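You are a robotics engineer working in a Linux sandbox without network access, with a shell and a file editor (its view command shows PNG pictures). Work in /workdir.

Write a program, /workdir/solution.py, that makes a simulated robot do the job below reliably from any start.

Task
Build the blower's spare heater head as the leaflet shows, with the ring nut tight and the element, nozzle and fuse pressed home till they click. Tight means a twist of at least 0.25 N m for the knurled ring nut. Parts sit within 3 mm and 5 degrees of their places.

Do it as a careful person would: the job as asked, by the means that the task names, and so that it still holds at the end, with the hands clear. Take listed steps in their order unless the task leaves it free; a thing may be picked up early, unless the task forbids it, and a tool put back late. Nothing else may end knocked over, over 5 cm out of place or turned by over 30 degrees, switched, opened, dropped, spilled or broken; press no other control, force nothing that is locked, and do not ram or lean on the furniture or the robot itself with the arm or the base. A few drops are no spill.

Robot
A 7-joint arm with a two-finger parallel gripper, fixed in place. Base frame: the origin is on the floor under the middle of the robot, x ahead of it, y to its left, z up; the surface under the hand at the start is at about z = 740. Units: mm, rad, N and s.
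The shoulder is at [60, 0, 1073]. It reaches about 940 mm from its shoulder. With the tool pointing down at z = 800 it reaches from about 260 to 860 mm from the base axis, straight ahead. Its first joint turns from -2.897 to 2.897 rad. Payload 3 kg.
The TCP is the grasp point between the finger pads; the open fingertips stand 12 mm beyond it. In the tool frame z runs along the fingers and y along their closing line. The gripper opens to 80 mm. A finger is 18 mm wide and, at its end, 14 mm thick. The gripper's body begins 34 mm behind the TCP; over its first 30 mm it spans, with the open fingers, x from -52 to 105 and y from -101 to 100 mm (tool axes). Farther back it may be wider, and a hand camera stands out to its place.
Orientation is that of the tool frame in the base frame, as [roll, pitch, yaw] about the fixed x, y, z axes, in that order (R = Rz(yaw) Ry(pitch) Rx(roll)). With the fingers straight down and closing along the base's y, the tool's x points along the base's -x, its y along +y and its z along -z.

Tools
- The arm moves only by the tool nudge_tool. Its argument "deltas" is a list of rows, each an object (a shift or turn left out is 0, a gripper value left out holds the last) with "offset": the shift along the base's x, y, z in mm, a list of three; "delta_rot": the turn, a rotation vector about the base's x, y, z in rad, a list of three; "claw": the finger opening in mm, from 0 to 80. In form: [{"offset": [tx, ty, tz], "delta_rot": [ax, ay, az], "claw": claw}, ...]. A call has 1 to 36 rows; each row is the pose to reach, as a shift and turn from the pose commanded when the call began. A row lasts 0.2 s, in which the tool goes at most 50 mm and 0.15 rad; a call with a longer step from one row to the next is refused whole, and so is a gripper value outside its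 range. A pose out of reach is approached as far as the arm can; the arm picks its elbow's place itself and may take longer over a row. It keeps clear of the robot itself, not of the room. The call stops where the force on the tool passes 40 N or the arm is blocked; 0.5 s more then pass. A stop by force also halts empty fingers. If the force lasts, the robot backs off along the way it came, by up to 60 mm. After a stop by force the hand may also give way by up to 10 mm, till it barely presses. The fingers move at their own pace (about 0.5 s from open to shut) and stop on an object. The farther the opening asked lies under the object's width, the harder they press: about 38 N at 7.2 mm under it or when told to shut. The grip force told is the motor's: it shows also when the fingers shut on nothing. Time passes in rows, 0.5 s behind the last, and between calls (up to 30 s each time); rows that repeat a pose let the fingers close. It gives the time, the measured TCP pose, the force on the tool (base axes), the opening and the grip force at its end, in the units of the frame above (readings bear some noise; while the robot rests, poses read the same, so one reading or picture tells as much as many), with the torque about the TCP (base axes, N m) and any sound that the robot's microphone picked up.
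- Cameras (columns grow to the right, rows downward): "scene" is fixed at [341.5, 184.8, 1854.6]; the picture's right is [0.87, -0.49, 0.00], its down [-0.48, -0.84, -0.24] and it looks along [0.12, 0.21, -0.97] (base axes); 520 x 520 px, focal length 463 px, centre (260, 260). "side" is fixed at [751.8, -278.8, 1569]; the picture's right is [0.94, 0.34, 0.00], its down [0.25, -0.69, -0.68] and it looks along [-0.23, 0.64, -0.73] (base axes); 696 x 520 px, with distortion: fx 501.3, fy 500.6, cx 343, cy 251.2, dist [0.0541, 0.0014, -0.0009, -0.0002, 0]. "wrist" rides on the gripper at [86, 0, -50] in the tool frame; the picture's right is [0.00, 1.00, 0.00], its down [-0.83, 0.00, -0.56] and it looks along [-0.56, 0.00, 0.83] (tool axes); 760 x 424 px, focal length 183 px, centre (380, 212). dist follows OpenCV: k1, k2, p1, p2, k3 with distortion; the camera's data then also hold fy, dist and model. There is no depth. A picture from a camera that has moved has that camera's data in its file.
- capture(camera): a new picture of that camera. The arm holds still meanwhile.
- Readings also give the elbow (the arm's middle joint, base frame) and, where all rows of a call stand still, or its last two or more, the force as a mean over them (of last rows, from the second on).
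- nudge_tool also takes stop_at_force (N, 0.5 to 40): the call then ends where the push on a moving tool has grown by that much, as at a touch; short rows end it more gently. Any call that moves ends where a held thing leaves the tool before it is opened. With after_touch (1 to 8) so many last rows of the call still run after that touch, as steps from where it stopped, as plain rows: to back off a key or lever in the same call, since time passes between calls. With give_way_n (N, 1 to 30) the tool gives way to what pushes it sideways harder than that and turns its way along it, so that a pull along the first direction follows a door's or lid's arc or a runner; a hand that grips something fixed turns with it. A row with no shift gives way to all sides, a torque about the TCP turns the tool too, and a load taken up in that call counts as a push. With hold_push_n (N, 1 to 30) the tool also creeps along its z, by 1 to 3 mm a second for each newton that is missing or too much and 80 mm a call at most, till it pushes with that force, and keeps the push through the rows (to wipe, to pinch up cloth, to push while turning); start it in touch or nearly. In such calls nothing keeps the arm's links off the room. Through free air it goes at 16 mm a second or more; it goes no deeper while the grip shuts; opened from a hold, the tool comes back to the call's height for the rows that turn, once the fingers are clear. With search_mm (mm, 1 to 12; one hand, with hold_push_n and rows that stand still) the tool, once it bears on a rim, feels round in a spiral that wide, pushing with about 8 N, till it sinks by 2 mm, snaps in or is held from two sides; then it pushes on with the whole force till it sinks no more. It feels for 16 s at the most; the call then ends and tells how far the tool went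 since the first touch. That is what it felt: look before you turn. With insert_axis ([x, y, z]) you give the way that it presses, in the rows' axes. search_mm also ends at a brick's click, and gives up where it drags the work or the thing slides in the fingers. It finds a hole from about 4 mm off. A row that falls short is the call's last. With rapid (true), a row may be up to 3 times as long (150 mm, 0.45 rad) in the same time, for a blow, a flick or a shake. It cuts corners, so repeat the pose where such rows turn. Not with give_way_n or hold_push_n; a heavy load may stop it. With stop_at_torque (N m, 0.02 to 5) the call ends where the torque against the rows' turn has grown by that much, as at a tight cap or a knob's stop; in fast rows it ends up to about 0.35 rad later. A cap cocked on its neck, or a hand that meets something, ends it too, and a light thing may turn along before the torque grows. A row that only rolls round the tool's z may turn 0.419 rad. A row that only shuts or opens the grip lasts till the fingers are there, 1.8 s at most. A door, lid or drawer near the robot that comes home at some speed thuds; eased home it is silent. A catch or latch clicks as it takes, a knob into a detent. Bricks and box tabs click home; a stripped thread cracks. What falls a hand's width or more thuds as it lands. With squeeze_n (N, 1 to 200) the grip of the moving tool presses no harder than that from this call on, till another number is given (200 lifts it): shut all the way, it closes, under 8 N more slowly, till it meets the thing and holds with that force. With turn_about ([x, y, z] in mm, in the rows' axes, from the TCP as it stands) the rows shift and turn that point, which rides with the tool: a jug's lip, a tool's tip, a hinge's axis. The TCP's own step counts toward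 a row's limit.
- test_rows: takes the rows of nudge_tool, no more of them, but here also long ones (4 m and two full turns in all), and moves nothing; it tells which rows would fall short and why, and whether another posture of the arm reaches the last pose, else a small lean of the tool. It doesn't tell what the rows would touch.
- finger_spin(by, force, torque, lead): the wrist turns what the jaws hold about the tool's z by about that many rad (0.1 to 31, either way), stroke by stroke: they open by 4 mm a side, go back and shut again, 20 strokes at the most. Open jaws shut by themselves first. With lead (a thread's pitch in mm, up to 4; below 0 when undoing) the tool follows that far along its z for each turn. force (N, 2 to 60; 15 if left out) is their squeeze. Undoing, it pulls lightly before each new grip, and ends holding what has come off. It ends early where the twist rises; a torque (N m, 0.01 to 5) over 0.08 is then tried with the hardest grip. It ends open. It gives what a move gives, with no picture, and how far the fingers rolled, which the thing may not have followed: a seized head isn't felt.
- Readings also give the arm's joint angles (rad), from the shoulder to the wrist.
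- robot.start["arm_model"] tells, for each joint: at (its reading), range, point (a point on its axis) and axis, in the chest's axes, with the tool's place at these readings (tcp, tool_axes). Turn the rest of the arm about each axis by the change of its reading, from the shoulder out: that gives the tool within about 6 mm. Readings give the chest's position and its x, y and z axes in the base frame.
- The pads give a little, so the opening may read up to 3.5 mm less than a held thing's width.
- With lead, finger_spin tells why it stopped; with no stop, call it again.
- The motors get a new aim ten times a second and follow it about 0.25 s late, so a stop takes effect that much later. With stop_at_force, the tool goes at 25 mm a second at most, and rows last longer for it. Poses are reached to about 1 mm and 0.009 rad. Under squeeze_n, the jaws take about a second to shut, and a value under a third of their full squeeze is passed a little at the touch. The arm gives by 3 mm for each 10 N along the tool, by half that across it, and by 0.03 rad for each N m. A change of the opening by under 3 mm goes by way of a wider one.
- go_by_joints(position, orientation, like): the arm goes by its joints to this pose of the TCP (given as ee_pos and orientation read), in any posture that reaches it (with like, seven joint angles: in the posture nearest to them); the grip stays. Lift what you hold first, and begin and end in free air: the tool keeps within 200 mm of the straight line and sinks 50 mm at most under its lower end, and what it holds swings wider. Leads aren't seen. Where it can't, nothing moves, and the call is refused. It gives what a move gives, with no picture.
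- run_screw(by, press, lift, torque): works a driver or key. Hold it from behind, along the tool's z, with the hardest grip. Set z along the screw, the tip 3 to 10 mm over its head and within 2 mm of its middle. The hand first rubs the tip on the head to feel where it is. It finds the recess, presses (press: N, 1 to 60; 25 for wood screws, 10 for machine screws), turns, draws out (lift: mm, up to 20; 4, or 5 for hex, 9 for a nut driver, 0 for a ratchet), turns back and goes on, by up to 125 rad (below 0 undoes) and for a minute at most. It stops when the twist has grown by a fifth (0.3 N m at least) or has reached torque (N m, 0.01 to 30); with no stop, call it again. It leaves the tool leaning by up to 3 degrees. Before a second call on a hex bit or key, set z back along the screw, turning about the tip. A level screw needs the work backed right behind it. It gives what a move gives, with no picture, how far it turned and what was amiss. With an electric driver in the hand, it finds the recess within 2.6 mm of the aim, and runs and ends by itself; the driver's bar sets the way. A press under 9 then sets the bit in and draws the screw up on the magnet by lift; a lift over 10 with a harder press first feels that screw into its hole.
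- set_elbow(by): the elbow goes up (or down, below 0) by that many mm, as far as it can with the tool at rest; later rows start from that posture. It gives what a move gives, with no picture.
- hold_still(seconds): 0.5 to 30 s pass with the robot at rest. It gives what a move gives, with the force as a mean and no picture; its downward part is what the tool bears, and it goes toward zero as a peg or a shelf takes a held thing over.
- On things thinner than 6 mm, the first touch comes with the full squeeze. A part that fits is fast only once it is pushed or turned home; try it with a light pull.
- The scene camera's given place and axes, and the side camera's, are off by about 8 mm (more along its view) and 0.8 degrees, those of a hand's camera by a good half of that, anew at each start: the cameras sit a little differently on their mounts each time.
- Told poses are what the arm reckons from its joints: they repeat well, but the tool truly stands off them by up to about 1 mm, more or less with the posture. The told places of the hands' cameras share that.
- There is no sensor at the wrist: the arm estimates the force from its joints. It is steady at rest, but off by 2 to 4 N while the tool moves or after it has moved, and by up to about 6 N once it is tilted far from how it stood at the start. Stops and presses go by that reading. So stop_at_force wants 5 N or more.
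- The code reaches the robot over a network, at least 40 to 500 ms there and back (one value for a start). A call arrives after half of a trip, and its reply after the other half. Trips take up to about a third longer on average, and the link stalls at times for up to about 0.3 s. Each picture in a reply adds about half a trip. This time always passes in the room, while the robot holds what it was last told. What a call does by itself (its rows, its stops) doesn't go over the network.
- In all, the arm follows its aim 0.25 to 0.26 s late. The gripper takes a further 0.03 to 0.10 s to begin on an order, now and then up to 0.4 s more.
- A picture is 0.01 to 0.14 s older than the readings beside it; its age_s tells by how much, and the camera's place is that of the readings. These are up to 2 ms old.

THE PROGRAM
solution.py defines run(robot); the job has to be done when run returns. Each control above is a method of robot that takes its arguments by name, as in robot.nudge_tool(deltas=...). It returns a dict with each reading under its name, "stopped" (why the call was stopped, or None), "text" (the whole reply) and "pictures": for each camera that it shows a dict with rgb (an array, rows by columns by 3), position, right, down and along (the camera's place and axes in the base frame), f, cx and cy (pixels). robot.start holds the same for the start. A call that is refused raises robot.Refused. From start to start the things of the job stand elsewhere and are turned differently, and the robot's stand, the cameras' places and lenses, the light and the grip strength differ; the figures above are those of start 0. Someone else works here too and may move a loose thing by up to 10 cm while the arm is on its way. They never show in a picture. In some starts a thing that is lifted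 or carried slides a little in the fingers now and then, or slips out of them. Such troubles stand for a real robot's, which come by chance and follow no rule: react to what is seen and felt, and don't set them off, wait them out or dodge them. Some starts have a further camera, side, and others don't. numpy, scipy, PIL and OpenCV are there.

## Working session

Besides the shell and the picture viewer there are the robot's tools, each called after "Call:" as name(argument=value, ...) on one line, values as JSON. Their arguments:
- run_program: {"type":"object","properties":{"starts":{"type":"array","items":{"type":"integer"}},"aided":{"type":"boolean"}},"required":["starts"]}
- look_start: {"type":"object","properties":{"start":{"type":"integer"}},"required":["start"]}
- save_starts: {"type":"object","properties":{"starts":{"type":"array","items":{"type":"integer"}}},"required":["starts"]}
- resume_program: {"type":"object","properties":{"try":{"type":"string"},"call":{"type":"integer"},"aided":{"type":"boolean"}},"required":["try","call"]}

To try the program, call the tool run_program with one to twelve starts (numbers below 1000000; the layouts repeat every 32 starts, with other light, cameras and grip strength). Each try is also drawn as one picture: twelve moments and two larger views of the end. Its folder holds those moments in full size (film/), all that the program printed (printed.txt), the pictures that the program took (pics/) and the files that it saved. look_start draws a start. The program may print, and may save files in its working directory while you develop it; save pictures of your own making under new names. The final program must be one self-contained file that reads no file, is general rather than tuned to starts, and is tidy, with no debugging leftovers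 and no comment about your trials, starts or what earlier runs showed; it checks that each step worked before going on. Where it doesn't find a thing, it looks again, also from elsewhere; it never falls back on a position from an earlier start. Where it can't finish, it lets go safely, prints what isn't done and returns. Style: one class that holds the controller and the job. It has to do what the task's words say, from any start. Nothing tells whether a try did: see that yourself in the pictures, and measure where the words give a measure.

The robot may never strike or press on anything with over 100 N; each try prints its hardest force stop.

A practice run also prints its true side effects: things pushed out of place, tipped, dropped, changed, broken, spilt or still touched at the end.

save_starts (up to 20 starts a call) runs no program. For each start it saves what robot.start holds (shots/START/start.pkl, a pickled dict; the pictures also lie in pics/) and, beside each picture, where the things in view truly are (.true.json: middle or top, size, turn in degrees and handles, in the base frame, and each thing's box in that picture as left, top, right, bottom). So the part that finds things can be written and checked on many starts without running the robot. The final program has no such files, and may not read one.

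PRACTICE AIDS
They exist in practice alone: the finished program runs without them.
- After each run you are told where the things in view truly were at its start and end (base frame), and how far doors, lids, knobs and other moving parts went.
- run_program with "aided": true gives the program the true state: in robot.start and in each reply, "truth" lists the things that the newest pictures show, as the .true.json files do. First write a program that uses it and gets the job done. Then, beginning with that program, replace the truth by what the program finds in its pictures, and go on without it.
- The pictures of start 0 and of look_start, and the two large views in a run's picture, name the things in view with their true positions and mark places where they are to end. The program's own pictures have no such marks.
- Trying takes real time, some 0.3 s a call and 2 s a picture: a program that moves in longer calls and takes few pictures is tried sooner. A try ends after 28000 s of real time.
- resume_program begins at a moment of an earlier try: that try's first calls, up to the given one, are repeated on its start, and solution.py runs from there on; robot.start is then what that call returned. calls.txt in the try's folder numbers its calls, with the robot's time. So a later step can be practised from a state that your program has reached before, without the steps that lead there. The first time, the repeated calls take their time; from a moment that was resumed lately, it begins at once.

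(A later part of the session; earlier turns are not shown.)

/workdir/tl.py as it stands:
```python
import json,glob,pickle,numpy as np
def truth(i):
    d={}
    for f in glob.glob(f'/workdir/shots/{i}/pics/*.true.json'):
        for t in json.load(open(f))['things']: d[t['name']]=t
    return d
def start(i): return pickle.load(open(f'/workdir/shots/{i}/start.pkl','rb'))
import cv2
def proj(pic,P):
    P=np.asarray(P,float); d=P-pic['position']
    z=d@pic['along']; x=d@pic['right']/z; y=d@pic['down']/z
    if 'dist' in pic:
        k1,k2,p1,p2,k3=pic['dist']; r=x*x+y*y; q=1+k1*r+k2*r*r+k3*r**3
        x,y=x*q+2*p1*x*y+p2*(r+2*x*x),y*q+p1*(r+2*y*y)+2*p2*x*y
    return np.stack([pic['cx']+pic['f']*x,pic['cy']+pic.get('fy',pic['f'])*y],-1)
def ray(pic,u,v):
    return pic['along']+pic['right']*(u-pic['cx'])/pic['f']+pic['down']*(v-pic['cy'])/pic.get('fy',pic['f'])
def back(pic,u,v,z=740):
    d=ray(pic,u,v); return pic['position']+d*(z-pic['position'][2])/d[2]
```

```bash
cd /workdir && cat dev/hooks.py dev/lib.py dev/t14.py dev/fake.py dev/s2.py; ls runs
```

```text
# ---- development hooks
import pickle, time
np.set_printoptions(precision=2, suppress=True, linewidth=170)
STD=('clock','ee_pos','orientation','wrist_force','ft_torque','width','gripper_force','joint angles','elbow','joints allow','chest ','mean force','stops so far','taken')
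def log(*a):
    with open('log.txt','a') as f: print(*a,file=f)
class Spy:
    def __init__(s,r):
        s.r=r; s.start=r.start; s.Refused=r.Refused; s.truth={}; s.shots=[]; s.last=r.start; s.see(r.start); s.n=0; s.truth0=dict(s.truth)
    def see(s,o):
        for t in o.get('truth',[]) or []: s.truth[t['name']]=t
    def __getattr__(s,name):
        f=getattr(s.r,name)
        def call(**kw):
            o=f(**kw); s.see(o); s.n+=1
            if 'ee_pos' in o: s.last=o
            ex=[l[:150] for l in o.get('text','').split('\n') if l and not l.startswith(STD)]
            if ex: log('   >>',s.n,s.last.get('clock'),ex)
            if name=='capture':
                s.shots.append(dict(cam=kw['camera'],pic=o['pictures'][kw['camera']],ee_pos=s.last['ee_pos'],orientation=s.last['orientation'],width=s.last['width'],truth=dict(s.truth),n=s.n,clock=s.last.get('clock')))
            return o
        return call
    def save(s,**more):
        pickle.dump(dict(start={k:v for k,v in s.start.items()},shots=s.shots,truth=s.truth,truth0=s.truth0,**more),open('shots.pkl','wb'))
import sys,glob,pickle,time; sys.path.insert(0,'/workdir')
exec(compile(''.join(open(f).read() for f in sorted(glob.glob('/workdir/src/[a-h]*_*.py'))),'/workdir/dev/all.py','exec'))
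open('/workdir/dev/all.py','w').write(''.join(open(f).read() for f in sorted(glob.glob('/workdir/src/[a-h]*_*.py'))))
import tl
np.set_printoptions(precision=2,suppress=True,linewidth=170)
SHORT={'heater housing':'housing','mica sleeve':'sleeve','diffuser disc':'disc','ribbed guard':'guard','heating element':'element','knurled ring nut':'nut','copper nozzle':'nozzle','thermal fuse':'fuse','heater leaflet':'leaflet','element board':'eboard','guard board':'gboard'}
def short(T): return {SHORT.get(k,k):v for k,v in T.items()}
class Stub:
    def __init__(s,start): s.start=start
def shot_view(job,s):
    v=make_view(s['pic']); v.tool=pose(s['ee_pos'],Rotation.from_euler('xyz',s['orientation']).as_matrix())
    v.free=hand_mask(v,job.mount,s['width']); mount_camera([v],job.mount); v.tone=table_tone(v,job.table_points(20.)); v.rgb=s['pic']['rgb']; v.truth=short(s.get('truth',{})); v.n=s.get('n')
    return v
def load(run,n=None):
    d=pickle.load(open(glob.glob(f'/workdir/runs/{run}')[0]+'/shots.pkl','rb'))
    job=HeaterHead(Stub(d['start'])); job.first_look()
    V=[shot_view(job,s) for s in d['shots'][:n] if s['cam']=='wrist']
    return job,V,d
def sheet(ims,cols,name='a'):
    h=max(i.shape[0] for i in ims); w=max(i.shape[1] for i in ims)
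    ims=[np.pad(i,((0,h-i.shape[0]),(0,w-i.shape[1]),(0,0))) for i in ims]; ims+=[ims[0]*0]*(-len(ims)%cols)
    cv2.imwrite(f'/workdir/v/{name}.png',np.vstack([np.hstack(ims[r:r+cols]) for r in range(0,len(ims),cols)])[:,:,::-1])
def survey_set(i):
    """calibrated survey views of layout i, with truth"""
    import os
    f=f'/workdir/dev/cache_{i}.pkl'
    run=f'018_start{i}' if i<12 else f'019_start{i}'
    job,V,d=load(run)
    if os.path.exists(f): job.mount=pose(*pickle.load(open(f,'rb'))); mount_camera(V,job.mount)
    else:
        job.mount=calibrate(V,job.mount,job.table_points(1.5)); pickle.dump((job.mount.p,job.mount.R),open(f,'wb'))
    T=short(tl.truth(i)); T.update(short(d['truth']))
    return job,V,T
def crop(v,c,half,size=130,img=None):
    u=project(v,np.array(c,float)); s=half*v.K[0,0]/max((c-v.o)@v.A[:,2],1)
    M=np.array([[size/2/s,0,size/2-u[0]*size/2/s],[0,size/2/s,size/2-u[1]*size/2/s]])
    return cv2.warpAffine(v.rgb if img is None else img,M,(size,size),flags=cv2.INTER_CUBIC),M
def nearest(V,c,n):
    ok=[v for v in V if sample(v.free,project(v,np.array(c,float))[None])[0]>.9]
    return sorted(ok,key=lambda v:np.linalg.norm(v.o-c))[:n]
LONG={'element board':'eboard','guard board':'gboard'}
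def centre(name,f):
    if name=='leaflet': return f.p+f.R@[94,0,133]
    if 'board' in name: return f.p+[0,0,17 if name[0]=='e' else 15]
    if name=='housing': return f.p+[0,0,38]
    return f.p+f.R[:,2]*SHAPES[name].length/2
def error(name,f,T):
    t=T.get(LONG.get(name,name))
    if t is None: return np.zeros(3),0.
    e=centre(name,f)-t['centre']
    if hasattr(SHAPES[name],'length'): return e,np.degrees(tilt_of(f))-t['tilt']
    return e,np.degrees(wrap(yaw_of(f)-np.radians(t['yaw']+90*(name=='leaflet'))))
def overlay(v,name,f,half,size=260,solids=()):
    im,M=crop(v,centre(name,f),half,size); im=np.clip(im*(110/max(np.median(im),30)),0,255).astype(np.uint8)
    P,_=outline(SHAPES[name],f,v,solids)
    for u in project(v,P)@M[:,:2].T+M[:,2]: cv2.circle(im,tuple(int(k*8) for k in u),6,(255,0,255),-1,cv2.LINE_AA,3)
    return im
def old(job,run):
    out=[]
    for s in pickle.load(open(f'/workdir/runs/{run}_start1/shots.pkl','rb'))['shots']:
        s=dict(s,ee_pos=s['p'],orientation=Rotation.from_matrix(s['R']).as_euler('xyz')); s['width']=s.get('width') or 80.
        out.append(shot_view(job,s)); out[-1].tag=s['tag']
    return out
def true_pose(name,t):
    return pose(at_height(t['centre'],t['foot_top_z'][0]),rot_z(np.radians(t['yaw'])))
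def crisp_at(v,P,Tn):
    px=project(v,P); n=unit(project(v,P+Tn)-px)[:,::-1]*[1,-1]
    return edge_profiles(v,px,n,np.array([0.]))[:,0]
def hough(S,cases,rs,zs,half=1.2):
    """edge vote for rims (near and far half apart) and for upright silhouettes"""
    out=np.zeros((3,len(zs),len(rs))); Z,Rr=np.meshgrid(zs,rs,indexing='ij'); n=0
    for f,W in cases:
        for v in W:
            eye=(v.o-f.p)@f.R; a0=np.arctan2(eye[1],eye[0]); n+=1
            for k,angs in enumerate((np.linspace(-1.5,1.5,13),np.pi+np.linspace(-1.5,1.5,13))):
                for a in a0+angs:
                    P=(Rr.reshape(-1,1)*heading(a)+Z.reshape(-1,1)*UP)@f.R.T+f.p
                    out[k]+=crisp_at(v,P,f.R@heading(a+np.pi/2)).reshape(Z.shape)/13
            for s in (-1,1):
                P=(Rr.reshape(-1,1)*heading(a0+s*np.arccos(Rr.ravel()/np.hypot(*eye[:2])))+Z.reshape(-1,1)*UP)@f.R.T+f.p
                out[2]+=crisp_at(v,P,f.R[:,2]).reshape(Z.shape)/2
    return out/n
def peaks(m,rs,zs,n=5):
    k=np.flatnonzero(m==cv2.dilate(m,np.ones((9,9)))); k=k[np.argsort(-m.flat[k])[:n]]
    return ' '.join(f'({rs[i%len(rs)]:.1f},{zs[i//len(rs)]:.1f}:{100*m.flat[i]:.0f})' for i in k)
def world(i):
    """job with things placed from the survey (layouts < 22) or from the truth"""
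    job=HeaterHead(Stub(tl.start(i)))
    if i<22: job.table,job.things=pickle.load(open(f'/workdir/dev/world_{i}.pkl','rb')); return job
    job.first_look(); T=short(tl.truth(i))
    for name in SHAPES:
        t=T.get(LONG.get(name,name))
        if t is None: continue
        y=np.radians(t['yaw'])
        if name=='leaflet': job.things[name]=pose(at_height(t['centre'],740)-94*heading(y+np.pi/2),rot_z(y+np.pi/2))
        elif name in FITTINGS and t['tilt']>45:
            R=rot_z(y)@rot([0,np.pi/2,0]); job.things[name]=pose(np.array(t['centre'])-R[:,2]*SHAPES[name].length/2,R)
        elif name in FITTINGS: job.things[name]=pose(np.array(t['centre'])-UP*(SHAPES[name].length/2-(t['tilt']>3)*3),rot_z(y))
        else: job.things[name]=pose(at_height(t['centre'],740),rot_z(y))
    if 'leaflet' not in job.things: job.things['leaflet']=compose(job.table,pose([130,300,0]))
    return job
exec(open('/workdir/dev/lib.py').read())
for i in map(int,sys.argv[1:]):
    job=world(i); line=f'{i}:'; t0=time.time()
    for name in FITTINGS:
        if name not in job.things: line+=f' {name}?'; continue
        g=job.plan_grasp(name)
        if g is None: line+=f' {name} NONE'
        else:
            h=compose(inverse(job.things[name]),g); lean=np.degrees(np.arctan2(h.R[2,0],-h.R[2,2])); c=job.awkwardness([g],(0,60),job.approach_opening(name),skip=[name])[0]
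            c2=job.placings(name,inverse(h),np.arange(24)*np.pi/12 if name!='element' else (0,np.pi))[1].min()
            if abs(lean-np.degrees(FITTINGS[name].grips[0][0]))>1 or c+c2>.7: line+=f' {name} {lean:.0f} {c:.1f}+{c2:.1f}'
        job.things[name]=job.seat(name); job.fitted.append(name)
        if name=='nut':
            s,c=job.plan_strokes(); arc=''.join('#' if x<1 else '+' if x<4 else '-' if np.isfinite(x) else '.' for x in c)
    print(f'{line:75s}',arc,f'{time.time()-t0:.0f}s',flush=True)
"""kinematic stand-in for the robot, to catch errors before a real run"""
import sys; sys.path.insert(0,'/workdir')
import tl,numpy as np
from scipy.spatial.transform import Rotation
class Fake:
    class Refused(Exception): pass
    def __init__(s,i,ns):
        s.start=tl.start(i); s.ns=ns; s.arm=ns['make_arm'](s.start); s.q=np.array(s.start['joint angles']); s.p=np.array(s.start['ee_pos']); s.R=Rotation.from_euler('xyz',s.start['orientation']).as_matrix(); s.t=0; s.w=80.
    def reply(s): return dict(ee_pos=s.p.tolist(),orientation=Rotation.from_matrix(s.R).as_euler('xyz').tolist(),wrist_force=[0,0,0],ft_torque=[0,0,0],width=s.w,text='',stopped=None,clock=s.t,**{'joint angles':s.q.tolist()})
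    def nudge_tool(s,deltas,**kw):
        assert 1<=len(deltas)<=36
        p0,R0=s.p,s.R
        for r in deltas:
            p=p0+r['offset']; R=Rotation.from_rotvec(r['delta_rot']).as_matrix()@R0
            assert np.linalg.norm(p-s.p)<=50 and Rotation.from_matrix(R@s.R.T).magnitude()<=0.15,(p-s.p,Rotation.from_matrix(R@s.R.T).magnitude())
            q,m=s.ns['solve_arm'](s.arm,s.q[None],p[None],R[None],4); assert m[0]<4,m
            s.q=q[0]; s.p,s.R=p,R; s.t+=.2; s.w=r.get('claw',s.w)
        s.t+=.7
        return s.reply()
    def hold_still(s,seconds): s.t+=seconds; return s.reply()
    def capture(s,camera): return dict(pictures={camera:s.start['pictures'][camera]},text='')
if __name__=='__main__':
    import os; ns={}; exec(compile(open('/workdir/solution.py').read(),'/workdir/solution.py','exec'),ns); os.chdir('/tmp')
    for i in map(int,sys.argv[1:]): ns['run'](Fake(i,ns))
def run(robot):
    spy=Spy(robot); job=HeaterHead(spy)
    job.first_look(); job.survey(); job.inspect('housing'); H=job.things['housing']; log('housing',H.p,spy.last['clock'])
    def touch(tag,p,R,opening,depth):
        if not job.travel(pose(p+30*UP,R),opening): log(tag,'no way'); return
        job.line(pose(p,R)); ok=job.shift(-depth*UP,step=.8,stop_at_force=5,free=False); job.rest()
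        log(tag,ok,'tcp',job.tool.p,'F',job.force,'q',job.joints)
        pts=job.tool.p+hand_points(opening)@job.tool.R.T; log('   model',clearance(job.obstacles(),pts[None]),pts[:,2].min())
        job.shift(40*UP)
    b=job.bearing(H.p)
    spots=job.table_points(20.).reshape(-1,3); d=np.min([distance(s,spots) for s in job.solids()],0); r=np.linalg.norm(spots-job.arm.shoulder,axis=1)
    spot=spots[np.argmax(np.minimum(d,200)-abs(r-680)*.6)]; log('spot',spot)
    touch('table',at_height(spot,760),tool_axes(job.bearing(spot)),0.,14)
    touch('pipe',H.p+H.R@[-15,50,68],tool_axes(b+np.pi,.3),0.,14)
    touch('holder',H.p+H.R@(HOLDER+[9,0,66]),tool_axes(b+np.pi,.3),0.,14)
    for a in (0,.5,-.5):
        R=tool_axes(b+a,-np.radians(15)); c=hand_solids(0)[3]; low=R@(c.p+c.R@[11.5,0,11.5])
        p=H.p+H.R@TOWER+82*UP+20.5*heading(b+a+np.pi)-low
        if postures(job.arm,p[None],R[None])[1][0]>.1: log('cam low',low); touch('camera',p,R,0.,16); break
    for off in (-1.0,.6,.3):
        touch('box %.1f'%off,at_height(spot,790),tool_axes(job.bearing(spot)+np.pi+off,np.radians(75)),60.,18)
    p=job.aim.p; s0=job.bearing(spot)+np.pi
    for off in np.arange(.25,-.3,-.05):
        ok=job.line(pose(p,tool_axes(s0+off,np.radians(75)))); log(round(off,2),ok,job.joints,round(gap(job.tool,job.aim),1))
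        if not ok: break
    log(job.look_at(spot,300,job.bearing(spot),.2) is not None,job.joints,spy.last['clock'])
    spy.save()
003_start2
004_start1
005_start11
006_start8
007_start8
008_start1
009_start1
010_start1
011_start1
012_start1
013_start1
014_start1
015_start1
016_start1
017_start1
018_start0
018_start1
018_start10
018_start11
018_start2
018_start3
018_start4
018_start5
018_start6
018_start7
018_start8
018_start9
019_start12
019_start13
019_start14
019_start15
019_start16
019_start17
019_start18
019_start19
019_start20
019_start21
020_start6
```

```bash
cd /workdir && cat dev/base2.py dev/e8.py dev/e9.py dev/e10.py dev/e11.py dev/e12.py; cat tl.py; cat runs/020_start6/log.txt
```

```text
import numpy as np, cv2, pickle, time
from scipy.spatial.transform import Rotation as Rot
DOWN=np.diag([-1.,1,-1])
def Rz(a): return Rot.from_rotvec([0,0,a]).as_matrix()
def rv(v): return Rot.from_rotvec(v).as_matrix()
def ori(az,pitch=0,roll=0): return Rz(az)@rv([0,-pitch,0])@Rz(roll)@DOWN
def split(R,p):
    z=R[:,2]; ax=np.cross([0,0,-1.],z); n=np.linalg.norm(ax)
    sw=ax/max(n,1e-9)*np.arctan2(n,-z[2]); M=rv(-sw)@R@DOWN
    az=np.arctan2(p[1],p[0]-60); psi=np.arctan2(M[1,0],M[0,0])
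    return sw,az+(psi-az+2.36)%(2*np.pi)-2.36
STD=('clock','ee_pos','orientation','wrist_force','ft_torque','width','gripper_force','joint angles','elbow','joints allow','chest ','mean force','stops so far')
class B:
    def __init__(s,robot):
        s.r=robot; s.last=robot.start; s.truth={}
        s.take(robot.start)
        if 'ee_pos' not in robot.start: s.still(0.5)
        s.shots=[]; s.cp,s.cR=s.p,s.R
    def take(s,o):
        if 'ee_pos' in o:
            s.last=o
            s.p=np.array(o['ee_pos'],float); s.R=Rot.from_euler('xyz',o['orientation']).as_matrix()
            ex=[l for l in o['text'].split('\n') if not l.startswith(STD)]
            if ex: print('   >>',ex)
        for t in o.get('truth',[]) or []: s.truth[t['name'].split()[-1]]=t
        return o
    def send(s,poses,claw=None,**kw):
        rows=[dict(offset=(p-s.cp).tolist(),delta_rot=Rot.from_matrix(R@s.cR.T).as_rotvec().tolist()) for p,R in poses]
        if claw is not None:
            for r in rows: r['claw']=claw
        o=s.take(s.r.nudge_tool(deltas=rows,**kw))
        if o['stopped'] or 'out of reach' in o['text']:
            P=[(s.cp,s.cR)]+list(poses); best=1e9
            for (p0,R0),(p1,R1) in zip(P,P[1:]):
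                w=Rot.from_matrix(R1@R0.T).as_rotvec()
                for t in np.linspace(0,1,21):
                    p=p0+(p1-p0)*t; R=rv(w*t)@R0
                    d=np.linalg.norm(p-s.p)+100*Rot.from_matrix(R@s.R.T).magnitude()
                    if d<best: best=d; b=p,R
            s.cp,s.cR=b
        else: s.cp,s.cR=poses[-1]
        return o
    def line(s,p,R,step=40,turn=0.12):
        d=np.array(p)-s.cp; s0,a0=split(s.cR,s.cp); s1,a1=split(R,p)
        n=int(max(1,np.ceil(np.linalg.norm(d)/step),np.ceil((np.linalg.norm(s1-s0)+abs(a1-a0))/turn)))
        return [(s.cp+d*t,rv(s0+(s1-s0)*t)@Rz(a0+(a1-a0)*t)@DOWN) for t in np.arange(1,n+1)/n]
    def go(s,p,R=None,claw=None,step=40,turn=0.12,hold=1,**kw):
        R=s.cR if R is None else R; p=np.array(p,float)
        P=s.line(p,R,step,turn); P+=[P[-1]]*hold
        for i in range(0,len(P),36):
            o=s.send(P[i:i+36],claw,**kw)
            if o['stopped']: break
        return o
    def joints(s,p,R,like=None):
        kw={} if like is None else dict(like=list(like))
        o=s.take(s.r.go_by_joints(position=list(map(float,p)),orientation=Rot.from_matrix(R).as_euler('xyz').tolist(),**kw)); s.cp,s.cR=np.array(p,float),R
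        return o
    def grip(s,w,n=2,**kw): return s.take(s.r.nudge_tool(deltas=[dict(claw=w)]*n,**kw))
    def still(s,t=0.6): return s.take(s.r.hold_still(seconds=t))
    def cap(s,cam='wrist',tag=''):
        o=s.take(s.r.capture(camera=cam)); pic=o['pictures'][cam]
        s.shots.append(dict(pic=pic,p=s.p.copy(),R=s.R.copy(),tag=tag,cam=cam,width=s.last.get('width'),truth=dict(s.truth)))
        return pic
    def save(s): pickle.dump(dict(shots=s.shots,truth=s.truth),open('shots.pkl','wb'))
    def tr(s,*names):
        print('     T',' | '.join(f"{n} {s.truth[n]['centre']} y{s.truth[n]['yaw']} t{s.truth[n]['tilt']} {s.truth[n]['foot_top_z']}" for n in names))
    def J(s): print('     J',s.last['joint angles'],s.last['elbow'])
    def show(s,tag=''):
        o=s.last
        print(tag,'t',o.get('clock'),'p',np.round(s.p,1),'err',np.round(s.p-s.cp,1),np.round(Rot.from_matrix(s.R@s.cR.T).as_rotvec(),3),'F',o.get('wrist_force'),'T',o.get('ft_torque'),'w',o.get('width'),'g',o.get('gripper_force'))
def run(robot):
    b=B(robot); T=b.truth
    def J(): print('     J',b.last['joint angles'],b.last['elbow'])
    H=np.array([563.5,164.4,0])
    th=np.radians(78)
    def pose(beta,back,z): 
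        return H+[np.cos(beta)*back,np.sin(beta)*back,z],ori(beta,-th)
    def arc(b0,b1,back,z,claw=None,step=0.12,hold=1,**kw):
        n=int(np.ceil(abs(b1-b0)/step)); rows=[]
        for t in list(np.linspace(b0,b1,n+1)[1:])+[b1]*hold:
            p,R=pose(t,back,z)
            rows.append(dict(offset=(p-b.p).tolist(),delta_rot=Rot.from_matrix(R@b.R.T).as_rotvec().tolist()))
            if claw is not None: rows[-1]['claw']=claw
        b.goal=p,R
        return b.take(b.r.nudge_tool(deltas=rows,**kw))
    b.go(*pose(2.45,70,824),claw=80); 
    b.go(*pose(2.45,5,823),step=5,stop_at_force=8); b.show('at'); b.cap(tag='at'); b.tr('nut','guard','housing')
    z=823
    for k in range(8):
        b.grip(0,n=5,squeeze_n=15); b.show('grip'); b.tr('nut')
        o=arc(2.45,1.55,5,z,stop_at_torque=0.5); b.show('turned %s'%o['stopped']); b.tr('nut','housing','guard')
        if k==0: b.cap(tag='turned')
        b.grip(68); b.show('open'); b.tr('nut')
        if o['stopped']: break
        arc(1.55,2.45,5,z,step=0.14); b.show('back')
    b.cap(tag='end'); b.cap('side')
    b.save()
def run(robot):
    b=B(robot); T=b.truth
    H=np.array([563.5,164.4,0])
    th=np.radians(78)
    def pose(beta,back,z): 
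        return H+[np.cos(beta)*back,np.sin(beta)*back,z],ori(beta,-th)
    def arc(b0,b1,back,z,claw=None,step=0.12,hold=1,**kw):
        n=int(np.ceil(abs(b1-b0)/step))
        return b.send([pose(t,back,z) for t in list(np.linspace(b0,b1,n+1)[1:])+[b1]*hold],claw,**kw)
    b.go(*pose(2.45,70,824),claw=80); b.show('out'); b.J()
    b.joints(*pose(2.45,90,850),like=b.last['joint angles']); b.show('joints'); b.J()
    b.go(*pose(2.45,70,824)); b.show('out')
    b.go(*pose(2.45,5,821),step=8); b.show('at')
    z=821
    A=[];y=[]
    def note():
        n=b.R[:2,1]; A.append(n); y.append(n@b.p[:2])
    for k in range(34):
        b.grip(0,n=1,squeeze_n=12); b.show('grip'); note()
        o=arc(2.45,1.55,5,z,stop_at_torque=0.6); b.show('turned %s'%o['stopped']); b.tr('nut','housing'); note()
        b.grip(76,n=1); b.show('open')
        H[:2]=np.linalg.lstsq(np.array(A[-6:]),np.array(y[-6:]),rcond=None)[0]; print('   H',H.round(2))
        if o['stopped'] or abs(T['housing']['yaw']+178)>1.5: break
        z=T['nut']['centre'][2]+3
        arc(1.55,2.45,5,z,step=0.14)
    b.cap(tag='end'); b.cap('side')
    b.save()
def run(robot):
    b=B(robot); T=b.truth
    H=np.array([563.6,164.7,0])
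    th=np.radians(78)
    def pose(beta,back,z): 
        return H+[np.cos(beta)*back,np.sin(beta)*back,z],ori(beta,-th)
    def arc(b0,b1,back,z,claw=None,step=0.12,hold=1,**kw):
        n=int(np.ceil(abs(b1-b0)/step))
        return b.send([pose(t,back,z) for t in list(np.linspace(b0,b1,n+1)[1:])+[b1]*hold],claw,**kw)
    b.cp,b.cR=pose(1.55,5,817)
    arc(1.55,2.45,5,817); b.show('back')
    be=2.45
    for press in (0,3,6):
        b.go(*pose(be,5,818)); b.show('free')
        b.grip(0,n=1,squeeze_n=200); b.show('grip')
        b.go(*pose(be,5,818-press)); b.show('press %d'%press)
        for k in range(5):
            arc(be,be-0.03,5,818-press); be-=0.03; b.show('turn'); b.tr('nut','housing')
        b.still(0.6); b.show('still')
        b.go(*pose(be,5,818)); b.show('unpress')
        b.grip(76,n=1); b.still(0.6); b.show('open'); b.tr('nut','housing')
    b.go(*pose(be,80,830),claw=80); b.go(*pose(be,110,1000))
    b.go([520,200,1060],ori(1.0,-0.3)); b.go([480,-200,1000],ori(-0.5))
    b.cap(tag='nozzle'); c=np.array(T['nozzle']['centre']); R=ori(-0.5)
    b.go([c[0],c[1],830],R); b.go([c[0],c[1],761],R,step=6,stop_at_force=6); b.show('at nozzle'); b.cap(tag='at')
    b.grip(0,n=1); b.show('gripped'); b.tr('nozzle'); b.cap(tag='gripped')
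    b.go([c[0],c[1],1000]); b.tr('nozzle'); b.show('up')
    R=ori(0.3)
    b.go(H+[0,0,1000],R); b.go(H+[0,0,975],R,step=8); b.cap(tag='over'); b.show('over'); b.tr('nozzle','guard'); b.cap('side')
    for k in range(22):
        o=b.go(b.cp-[0,0,1.5],hold=1); b.show('down'); b.tr('nozzle','guard')
        if 'snap' in o['text'] or o['stopped']: break
    b.go(b.cp-[0,0,1.5],hold=1); b.show('down'); b.tr('nozzle','guard')
    b.go(b.cp+[0,0,6],step=2); b.show('pull'); b.tr('nozzle','guard')
    b.go(b.p); b.grip(70,n=1); b.show('open'); b.tr('nozzle','guard','housing'); b.cap(tag='released')
    b.go(H+[0,0,1030]); b.cap(tag='above')
    b.save()
def run(robot):
    b=B(robot); T=b.truth
    H=np.array([563.6,164.7,0])
    def settle(name,z,R,claw):
        c=np.zeros(3)
        while np.linalg.norm(c-T[name]['centre'])>1.5:
            c=np.array(T[name]['centre']); b.go([c[0],c[1],z],R,claw=claw); b.still(1.0); b.cap(tag='hover')
        return c
    R=ori(-0.5)
    b.joints([469,-295,900],R,like=b.last['joint angles']); b.cap(tag='nozzle')
    c=settle('nozzle',825,R,80)
    b.go([c[0],c[1],761],R,step=6,stop_at_force=6); b.show('at nozzle'); b.cap(tag='at')
    b.grip(0,n=1); b.show('gripped'); b.tr('nozzle'); b.cap(tag='gripped')
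    assert b.last['width']>30
    b.go([c[0],c[1],1000]); b.tr('nozzle'); b.show('up')
    R=ori(0.3)
    b.go(H+[0,0,1000],R); b.go(H+[0,0,975],R,step=8); b.cap(tag='over'); b.show('over'); b.tr('nozzle','guard'); b.cap('side')
    b.go(H+[0,0,959],step=3)
    for k in range(16):
        o=b.go(b.cp-[0,0,2],hold=1); print(b.p,(b.p-b.cp).round(1),o['wrist_force'],o['width'],T['nozzle']['foot_top_z'],T['nozzle']['tilt'])
        if 'snap' in o['text'] or o['stopped']: break
    b.go(b.cp-[0,0,1.5],hold=1); b.show('down'); b.tr('nozzle','guard')
    b.go(b.p+[0,0,2],step=2); b.show('pull'); b.tr('nozzle','guard')
    b.go(b.p); b.grip(70,n=1); b.show('open'); b.tr('nozzle','guard','housing'); b.cap(tag='released')
    b.go(H+[0,0,1030]); b.cap(tag='above')
    th=np.radians(50); R=ori(0.3,-th)
    c=np.array(T['fuse']['centre'])
    b.go([520,-20,1030],ori(0.3,-0.3)); b.go([c[0],c[1],900],R,claw=40); b.cap(tag='fuse')
    c=settle('fuse',815,R,40)
    b.go([c[0],c[1],777],R,step=6,stop_at_force=6); b.cap(tag='at fuse')
    b.grip(0,n=1); b.show('gripped'); b.tr('fuse'); b.cap(tag='gripped')
    b.go([c[0],c[1],860]); b.tr('fuse','housing'); b.show('up'); b.J()
    b.save()
def run(robot):
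    b=B(robot); T=b.truth
    H=np.array([563.4,165,0])
    def settle(name,z,R,claw):
        c=np.zeros(3)
        while np.linalg.norm(c-T[name]['centre'])>1.5:
            c=np.array(T[name]['centre']); b.go([c[0],c[1],z],R,claw=claw); b.still(1.0); b.cap(tag='hover')
        return c
    th=np.radians(50); R=ori(-0.6,-th)
    b.joints([520,-20,1030],ori(-0.3,-0.3),like=b.last['joint angles']); b.go([474,18,900],R,claw=40); b.cap(tag='fuse')
    c=settle('fuse',815,R,40)
    b.go([c[0],c[1],777],R,step=6,stop_at_force=6); b.cap(tag='at fuse')
    b.grip(0,n=1); b.show('gripped'); b.tr('fuse'); b.cap(tag='gripped')
    assert b.last['width']>8
    b.go([c[0],c[1],1020]); b.tr('fuse'); b.show('up'); b.J()
    b.go([470,100,1040],ori(0.8,-th)); b.J()
    R=ori(2.3,-th); h=np.array([502.5,165.8,0])
    b.go(h+[-20,20,1040],R); b.J(); b.go(h+[-20,20,900],R); b.J(); b.cap(tag='over'); b.tr('fuse','housing')
    b.go(h+[0,0,850],R,step=10); b.cap(tag='over');b.show('over'); b.J(); b.tr('fuse')
    b.go(h+[0,0,828],R,step=4); b.cap(tag='over'); b.cap('side')
    for k in range(20):
        o=b.go(b.cp-[0,0,2],hold=1); print(b.p,(b.p-b.cp).round(1),o['wrist_force'],o['width'],T['fuse']['centre'],T['fuse']['foot_top_z'],T['fuse']['tilt'])
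        if 'snap' in o['text'] or o['stopped'] or (b.p-b.cp)[2]>7: break
    b.cap(tag='in')
    b.go(b.p+[0,0,1.5],step=2); b.show('pull'); b.tr('fuse')
    b.go(b.p); b.grip(30,n=1); b.show('open'); b.tr('fuse','housing'); b.cap(tag='released')
    b.go(b.cp-60*R[:,2]); b.cap(tag='away'); b.cap('side')
    b.save()
import json,glob,pickle,numpy as np
def truth(i):
    d={}
    for f in glob.glob(f'/workdir/shots/{i}/pics/*.true.json'):
        for t in json.load(open(f))['things']: d[t['name']]=t
    return d
def start(i): return pickle.load(open(f'/workdir/shots/{i}/start.pkl','rb'))
import cv2
def proj(pic,P):
    P=np.asarray(P,float); d=P-pic['position']
    z=d@pic['along']; x=d@pic['right']/z; y=d@pic['down']/z
    if 'dist' in pic:
        k1,k2,p1,p2,k3=pic['dist']; r=x*x+y*y; q=1+k1*r+k2*r*r+k3*r**3
        x,y=x*q+2*p1*x*y+p2*(r+2*x*x),y*q+p1*(r+2*y*y)+2*p2*x*y
    return np.stack([pic['cx']+pic['f']*x,pic['cy']+pic.get('fy',pic['f'])*y],-1)
def ray(pic,u,v):
    return pic['along']+pic['right']*(u-pic['cx'])/pic['f']+pic['down']*(v-pic['cy'])/pic.get('fy',pic['f'])
def back(pic,u,v,z=740):
    d=ray(pic,u,v); return pic['position']+d*(z-pic['position'][2])/d[2]
housing [603.36 126.58 739.88] 81.5
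spot [331.5 529.8 740. ]
   >> 33 92.5 ["stopped in row 14: the force on the tool changed by as much as was asked; the commanded pose now lies on the row's line, as far along as the tool got"]
table False tcp [331.5 530.  751.8] F [ 1.  -0.2  0.3] q [ 1.21  0.69 -0.11  2.    0.15  0.46 -0.1 ]
   model [-0.23] 739.7737289862403
   >> 38 107.2 ["stopped in row 9: the force on the tool changed by as much as was asked; the commanded pose now lies on the row's line, as far along as the tool got"]
pipe False tcp [638.4  88.5 803.7] F [ 1.5 -0.5  0. ] q [ 0.14  0.52  0.02  2.26  0.13  0.06 -3.34]
   model [-0.23] 789.5449314322276
   >> 43 117.8 ["stopped in row 13: the force on the tool changed by as much as was asked; the commanded pose now lies on the row's line, as far along as the tool got"]
holder False tcp [549.3 111.8 798.7] F [ 0.5 -0.8  0.3] q [ 0.22  0.41 -0.01  2.54 -0.04 -0.11 -3.11]
   model [1.37] 784.5449314322276
cam low [-100.5   -23.38   16.69]
   >> 48 134.2 ["stopped in row 19: the force on the tool changed by as much as was asked; the commanded pose now lies on the row's line, as far along as the tool got"]
camera False tcp [693.4 161.  793.1] F [ 0.6 -1.3 -0.1] q [ 0.73  0.75 -0.45  1.92  0.79  0.35 -0.52]
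   model [-4.31] 779.1410635780004
   >> 54 155.0 ["stopped in row 18: the force on the tool changed by as much as was asked; the commanded pose now lies on the row's line, as far along as the tool got"]
box -1.0 False tcp [331.8 529.7 778.4] F [-0.1 -2.  -0.8] q [ 1.98  0.93 -0.65  2.01 -1.42  0.8  -0.36]
   model [-1.9] 738.0989170417519
   >> 61 176.9 ["stopped in row 18: the force on the tool changed by as much as was asked; the commanded pose now lies on the row's line, as far along as the tool got"]
box 0.6 False tcp [331.2 529.7 778.5] F [ 1.8  0.  -0.2] q [ 1.32  0.74 -0.39  2.21  2.4   1.3   0.36]
   model [-1.93] 738.0672420701804
   >> 66 188.3 ["stopped in row 19: the force on the tool changed by as much as was asked; the commanded pose now lies on the row's line, as far along as the tool got"]
box 0.3 False tcp [331.8 529.9 778.1] F [ 1.4 -1.7 -0.4] q [ 1.37  0.7  -0.34  2.27  2.79  1.18  0.28]
   model [-2.18] 737.817471530162
0.25 True [ 1.38  0.57 -0.33  2.32  2.82  1.1   0.26] 0.4
0.2 True [ 1.18  0.55 -0.13  2.32  2.86  1.05  0.14] 1.1
0.15 True [ 0.54  0.61  0.46  2.3   2.85  0.96 -0.17] 0.6
0.1 True [-0.02  0.96  0.94  2.28  2.86  0.86 -0.68] 1.0
0.05 True [-0.27  1.35  1.09  2.26  2.86  0.78 -1.11] 2.8
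0.0 True [-0.29  1.4   1.1   2.25  2.86  0.77 -1.16] 6.9
   >> 75 201.3 ['out of reach, approached as far as the arm can: row 1 (row 1: joint 5 at its end (1 is at the shoulder); short by 0.0 mm and 0.052 rad)']
-0.05 False [-0.3   1.42  1.11  2.26  2.85  0.78 -1.18] 0.0
False [-0.3   1.42  1.11  2.26  2.85  0.78 -1.18] 201.3
```

View /workdir/start0/pics/000_side.png

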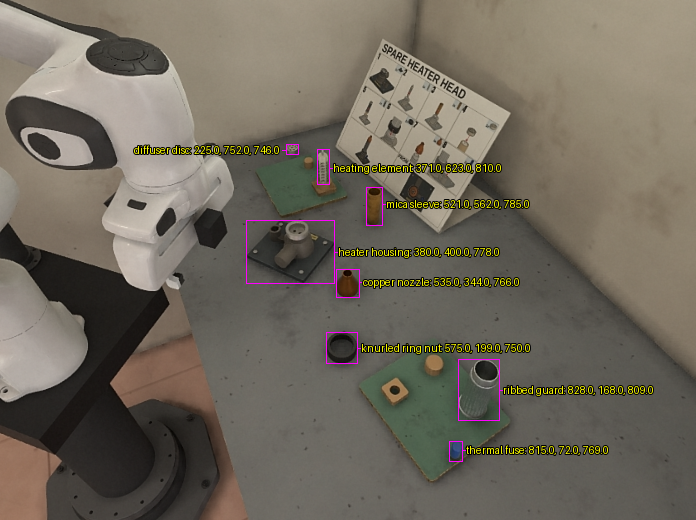

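```bash
cd /workdir && cat dev/e4.py dev/e5.py dev/e7.py; ls runs/010_start1 runs/011_start1 runs/017_start1; head -c 3500 runs/008_start1/printed.txt
```

```text
def run(robot):
    b=B(robot); T=b.truth
    def tower():
        return np.array(T['housing']['centre'])+Rz(np.radians(T['housing']['yaw']))@[-15,-10,0]
    def pick(n,z,psi,op):
        c=T[n]['centre']
        b.go([b.p[0],b.p[1],max(b.p[2],980)],hold=0)
        b.go([c[0],c[1],980],ori(psi),claw=op,hold=0); b.go([c[0],c[1],z+40]);b.go([c[0],c[1],z],ori(psi),step=15); b.show('at '+n)
        b.grip(0); b.show('gripped'); b.cap(tag=n+' gripped'); b.tr(n)
        b.rel([0,0,40],n=4); b.go([c[0],c[1],1020]); b.show('lifted'); b.tr(n)
    def down(n,z,psi,push,drop=40):
        H=tower()
        b.go([H[0],H[1],1020],ori(psi),hold=0); b.go([H[0],H[1],z+10],ori(psi)); b.go([H[0],H[1],z+3],ori(psi)); b.show('over'); b.cap(tag=n+' over'); b.tr(n,'housing')
        b.rel([0,0,-drop],n=8,stop_at_force=7); b.show('touch'); b.tr(n)
        if push:
            b.rel(n=10,hold_push_n=push); b.show('pushed'); b.tr(n,'housing')
        b.cap(tag=n+' in')
    def off():
        b.grip(min(80,b.last['width']+14)); b.show('open'); b.rel([0,0,60],n=3); b.cap(tag='after')
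    psi=np.radians(T['element']['yaw']+90)
    pick('element',845,psi,50)
    down('element',816+94,np.radians(T['housing']['yaw']+90+180),25)
    off(); b.tr('element')
    pick('sleeve',820,1.9,50)
    down('sleeve',911+80,0.3,0,125); off(); b.tr('sleeve')
    pick('disc',762,0.0,50)
    down('disc',911+13,0.3,0); off(); b.tr('disc')
    b.save()
def run(robot):
    b=B(robot); T=b.truth
    def tower():
        return np.array(T['housing']['centre'])+Rz(np.radians(T['housing']['yaw']))@[-15,-10,0]
    def pick(n,z,psi,op,up=1020):
        b.go([b.p[0],b.p[1],max(b.p[2],990)],hold=0)
        c=T[n]['centre']
        b.go([c[0],c[1],990],ori(psi),claw=op,hold=0)
        for _ in range(3):
            c=T[n]['centre']; b.go([c[0],c[1],max(z+45,0)],ori(psi))
            if np.allclose(c,T[n]['centre'],atol=2): break
        b.go([c[0],c[1],z],ori(psi),step=15); b.show('at '+n)
        b.grip(0); b.show('gripped'); b.cap(tag=n+' gripped'); b.tr(n)
        b.rel([0,0,40],n=4); b.go([c[0],c[1],up]); b.show('lifted'); b.tr(n)
    def down(n,z,psi,drop=40,f=7):
        H=tower()
        b.go([H[0],H[1],b.p[2]],ori(psi),hold=0); b.go([H[0],H[1],z+10],ori(psi)); b.go([H[0],H[1],z+3],ori(psi)); b.show('over'); b.cap(tag=n+' over'); b.tr(n,'housing')
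        b.rel([0,0,-drop],n=8,stop_at_force=f); b.show('touch'); b.tr(n,'element')
        b.cap(tag=n+' in')
    def off():
        b.grip(min(80,b.last['width']+14)); b.show('open'); b.rel([0,0,60],n=3); b.cap(tag='after')
    psi=np.radians(T['element']['yaw']+90)
    pick('element',845,psi,50)
    down('element',816+94,np.radians(T['housing']['yaw']+90+180))
    b.still(1); b.show('rest')
    b.rel([0,0,1],n=1,hold=2); b.show('pull1'); b.tr('element')
    b.rel([0,0,1],n=1,hold=2); b.show('pull2'); b.tr('element')
    b.rel([0,0,-2],n=1,hold=2); b.show('back'); b.tr('element')
    off(); b.tr('element')
    pick('sleeve',820,-1.2,50)
    down('sleeve',911+80,0.3,125); off(); b.tr('sleeve')
    pick('disc',763,0.0,50)
    down('disc',911+14,0.3); off(); b.tr('disc')
    pick('guard',848,-0.2,64,1060)
    down('guard',911+108,0.3,120); off(); b.tr('guard','disc','sleeve','element')
    b.save()
def run(robot):
    b=B(robot); T=b.truth
    def J(): print('     J',b.last['joint angles'],b.last['elbow'])
    H=np.array([563.5,164.4,0])
    b.go([563,100,1020],hold=0)
    th=np.radians(50)
    R=ori(0,-th)
    c=np.array(T['nut']['centre'])
    b.go([c[0]+3,c[1],900],R,claw=80); J()
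    c=np.array(T['nut']['centre'])
    b.go([c[0]+4,c[1],790],R); b.go([c[0]+4,c[1],757],R,step=5,stop_at_force=6); b.show('at nut'); J(); b.cap(tag='at nut')
    b.grip(0); b.show('gripped'); b.tr('nut'); b.cap(tag='gripped')
    b.go([c[0],c[1],990],R); b.tr('nut'); b.show('up')
    b.go(H+[4,0,990],R); b.go(H+[4,0,958],R); b.show('over'); b.tr('nut','guard'); b.cap(tag='over'); J()
    b.rel([0,0,-24],n=20,stop_at_force=5); b.show('in'); b.tr('nut','guard')
    b.rel([0,0,-30],n=25,stop_at_force=5); b.show('in'); b.tr('nut','guard'); b.cap(tag='in'); b.cap('side')
    b.grip(72); b.show('open'); b.tr('nut','guard','element'); 
    b.rel(-R[:,2]*60,n=3); b.cap(tag='after')
    b.go(H+[60,120,960],ori(1.0,-th),claw=80); J()
    th=np.radians(78)
    def pose(beta,back,z): 
        return H+[np.cos(beta)*back,np.sin(beta)*back,z],ori(beta,-th)
    b.go(*pose(1.9,110,900)); b.show(); J()
    b.go(*pose(1.9,70,830)); b.show(); J(); b.cap(tag='side')
    for beta in (2.2,2.5,2.8,2.5,2.0,1.5,1.0,1.5,2.0,2.6):
        b.go(*pose(beta,70,830),hold=0); b.show(str(beta)); J()
    b.cap(tag='side'); b.cap('side')
    b.save()
runs/010_start1:
calls.txt
film
film.png
pics
printed.txt
shots.pkl
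solution.py

runs/011_start1:
calls.txt
film
film.png
pics
printed.txt
shots.pkl
solution.py

runs/017_start1:
calls.txt
film
film.png
pics
printed.txt
shots.pkl
solution.py
at element t 6.5 p [624.2 360.2 845.1] err [0.2 0.2 0.1] [ 0.006 -0.001  0.006] F [1.5, 0.8, -0.7] T [-0.07, 0.1, 0.11] w 49.9 g 0.0
gripped t 7.8 p [624.3 360.2 845.2] err [0.3 0.2 0.2] [ 0.006 -0.001  0.006] F [1.4, 0.7, -0.6] T [-0.04, 0.11, 0.12] w 25.2 g 32.9
     T element [624.0, 360.0, 810.0] yaw -82.0 tilt 0 [751.0, 869.0]
lifted t 11.3 p [ 623.5  360.5 1019.8] err [-0.5  0.5 -0.2] [0. 0. 0.] F [1.1, 0.8, -1.3] T [0.05, 0.05, 0.03] w 25.2 g 33.1
     T element [623.0, 360.0, 985.0] yaw -82.0 tilt 0 [926.0, 1044.0]
over t 17.6 p [563.7 164.5 912.7] err [ 0.1 -0.  -0.3] [ 0.    -0.007 -0.001] F [0.3, 0.7, -0.8] T [-0.05, 0.1, 0.15] w 25.2 g 32.4
     T element [564.0, 163.0, 877.0] yaw 1.0 tilt 1 [818.0, 937.0]
     T housing [549.0, 154.0, 778.0] yaw -178.0 tilt 0 [740.0, 816.0]
   >> ['heard: snap', "stopped in row 7: the force on the tool changed by as much as was asked; the commanded pose now lies on the row's line, as far along as the tool got"]
touch t 19.8 p [563.3 165.2 888.6] err [ -0.3   0.7 -24.4] [ 0.002  0.    -0.   ] F [-0.3, 1.5, -1.0] T [-0.09, 0.11, 0.03] w 25.2 g 33.7
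     T element [563.0, 164.0, 853.0] yaw 1.0 tilt 0 [794.0, 912.0]
pushed t 22.4 p [563.4 165.2 888.5] err [ -0.2   0.7 -24.5] [ 0.003 -0.003  0.002] F [-12.0, 1.3, 25.3] T [-0.11, 0.21, 0.09] w 25.2 g 32.9
     T element [563.0, 164.0, 853.0] yaw 1.0 tilt 0 [794.0, 912.0]
     T housing [549.0, 154.0, 778.0] yaw -178.0 tilt 0 [740.0, 816.0]
   >> ['heard: pop']
open t 24.9 p [564.3 164.7 888.6] err [  0.7   0.2 -24.4] [ 0.005  0.004 -0.002] F [0.4, 1.7, 0.6] T [-0.02, -0.01, 0.12] w 39.4 g 0.0
     T element [564.0, 164.0, 853.0] yaw 1.0 tilt 0 [794.0, 912.0]
   >> ['heard: snap']
at sleeve t 32.2 p [554.3 260.8 838.4] err [ 3.3 -3.2 18.4] [-0.072 -0.042 -0.018] F [-6.1, -8.8, 35.5] T [-2.53, -0.96, -0.44] w 50.2 g 0.1
gripped t 34.0 p [554.5 260.8 838.3] err [ 3.5 -3.2 18.3] [-0.074 -0.045 -0.02 ] F [-6.3, -9.1, 36.0] T [-2.53, -0.93, -0.5] w 31.6 g 33.0
     T sleeve [553.0, 265.0, 786.0] yaw -81.0 tilt 1 [740.0, 832.0]
lifted t 37.7 p [ 550.6  263.8 1019.5] err [-0.4 -0.2 -0.5] [ 0.001 -0.002 -0.   ] F [1.5, 0.0, -0.3] T [0.11, 0.27, 0.11] w 31.6 g 33.1
     T sleeve [546.0, 271.0, 968.0] yaw -79.0 tilt 5 [920.0, 1015.0]
over t 43.6 p [563.4 165.7 993.6] err [-0.2  1.2 -0.4] [ 0.003 -0.004  0.002] F [1.6, 3.1, 17.2] T [0.13, -0.06, 0.14] w 31.6 g 31.8
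     T sleeve [569.0, 168.0, 942.0] yaw -172.0 tilt 2 [896.0, 988.0]
     T housing [549.0, 154.0, 778.0] yaw -178.0 tilt 0 [740.0, 816.0]
   >> ["stopped in row 1: the force on the tool changed by as much as was asked; the commanded pose now lies on the row's line, as far along as the tool got"]
touch t 45.0 p [564.  167.2 992.7] err [ 0.4  2.7 -1.3] [ 0.005 -0.009  0.006] F [0.8, 1.0, 1.5] T [-0.04, 0.03, 0.12] w 31.6 g 32.1
     T sleeve [569.0, 168.0, 942.0] yaw -173.0 tilt 0 [896.0, 987.0]
   >> ['heard: pop']
open t 46.5 p [563.9 167.2 992.6] err [ 0.3  2.7 -1.4] [ 0.006 -0.008  0.006] F [0.8, 1.3, -0.6] T [-0.1, 0.05, 0.14] w 45.5 g 0.0
     T sleeve [590.0, 186.0, 927.0] yaw -178.0 tilt 37 [877.0, 977.0]
at disc t 55.1 p [533.2 482.4 762.4] err [ 0.2 -0.6  0.4] [0.004 0.    0.001] F [-0.2, 0.5, 0.3] T [-0.06, -0.02, 0.14] w 49.6 g 0.0
gripped t 56.4 p [533.2 482.4 762.4] err [ 0.2 -0.6  0.4] [0.004 0.    0.001] F [-0.2, 0.7, 0.2] T [-0.04, 0.0, 0.14] w 0.0 g 25.7
     T disc [555.0, 388.0, 755.0] yaw 170.0 tilt 0 [749.0, 761.0]
lifted t 60.3 p [ 532.1  483.1 1020. ] err [-0.9  0.1  0. ] [0
```

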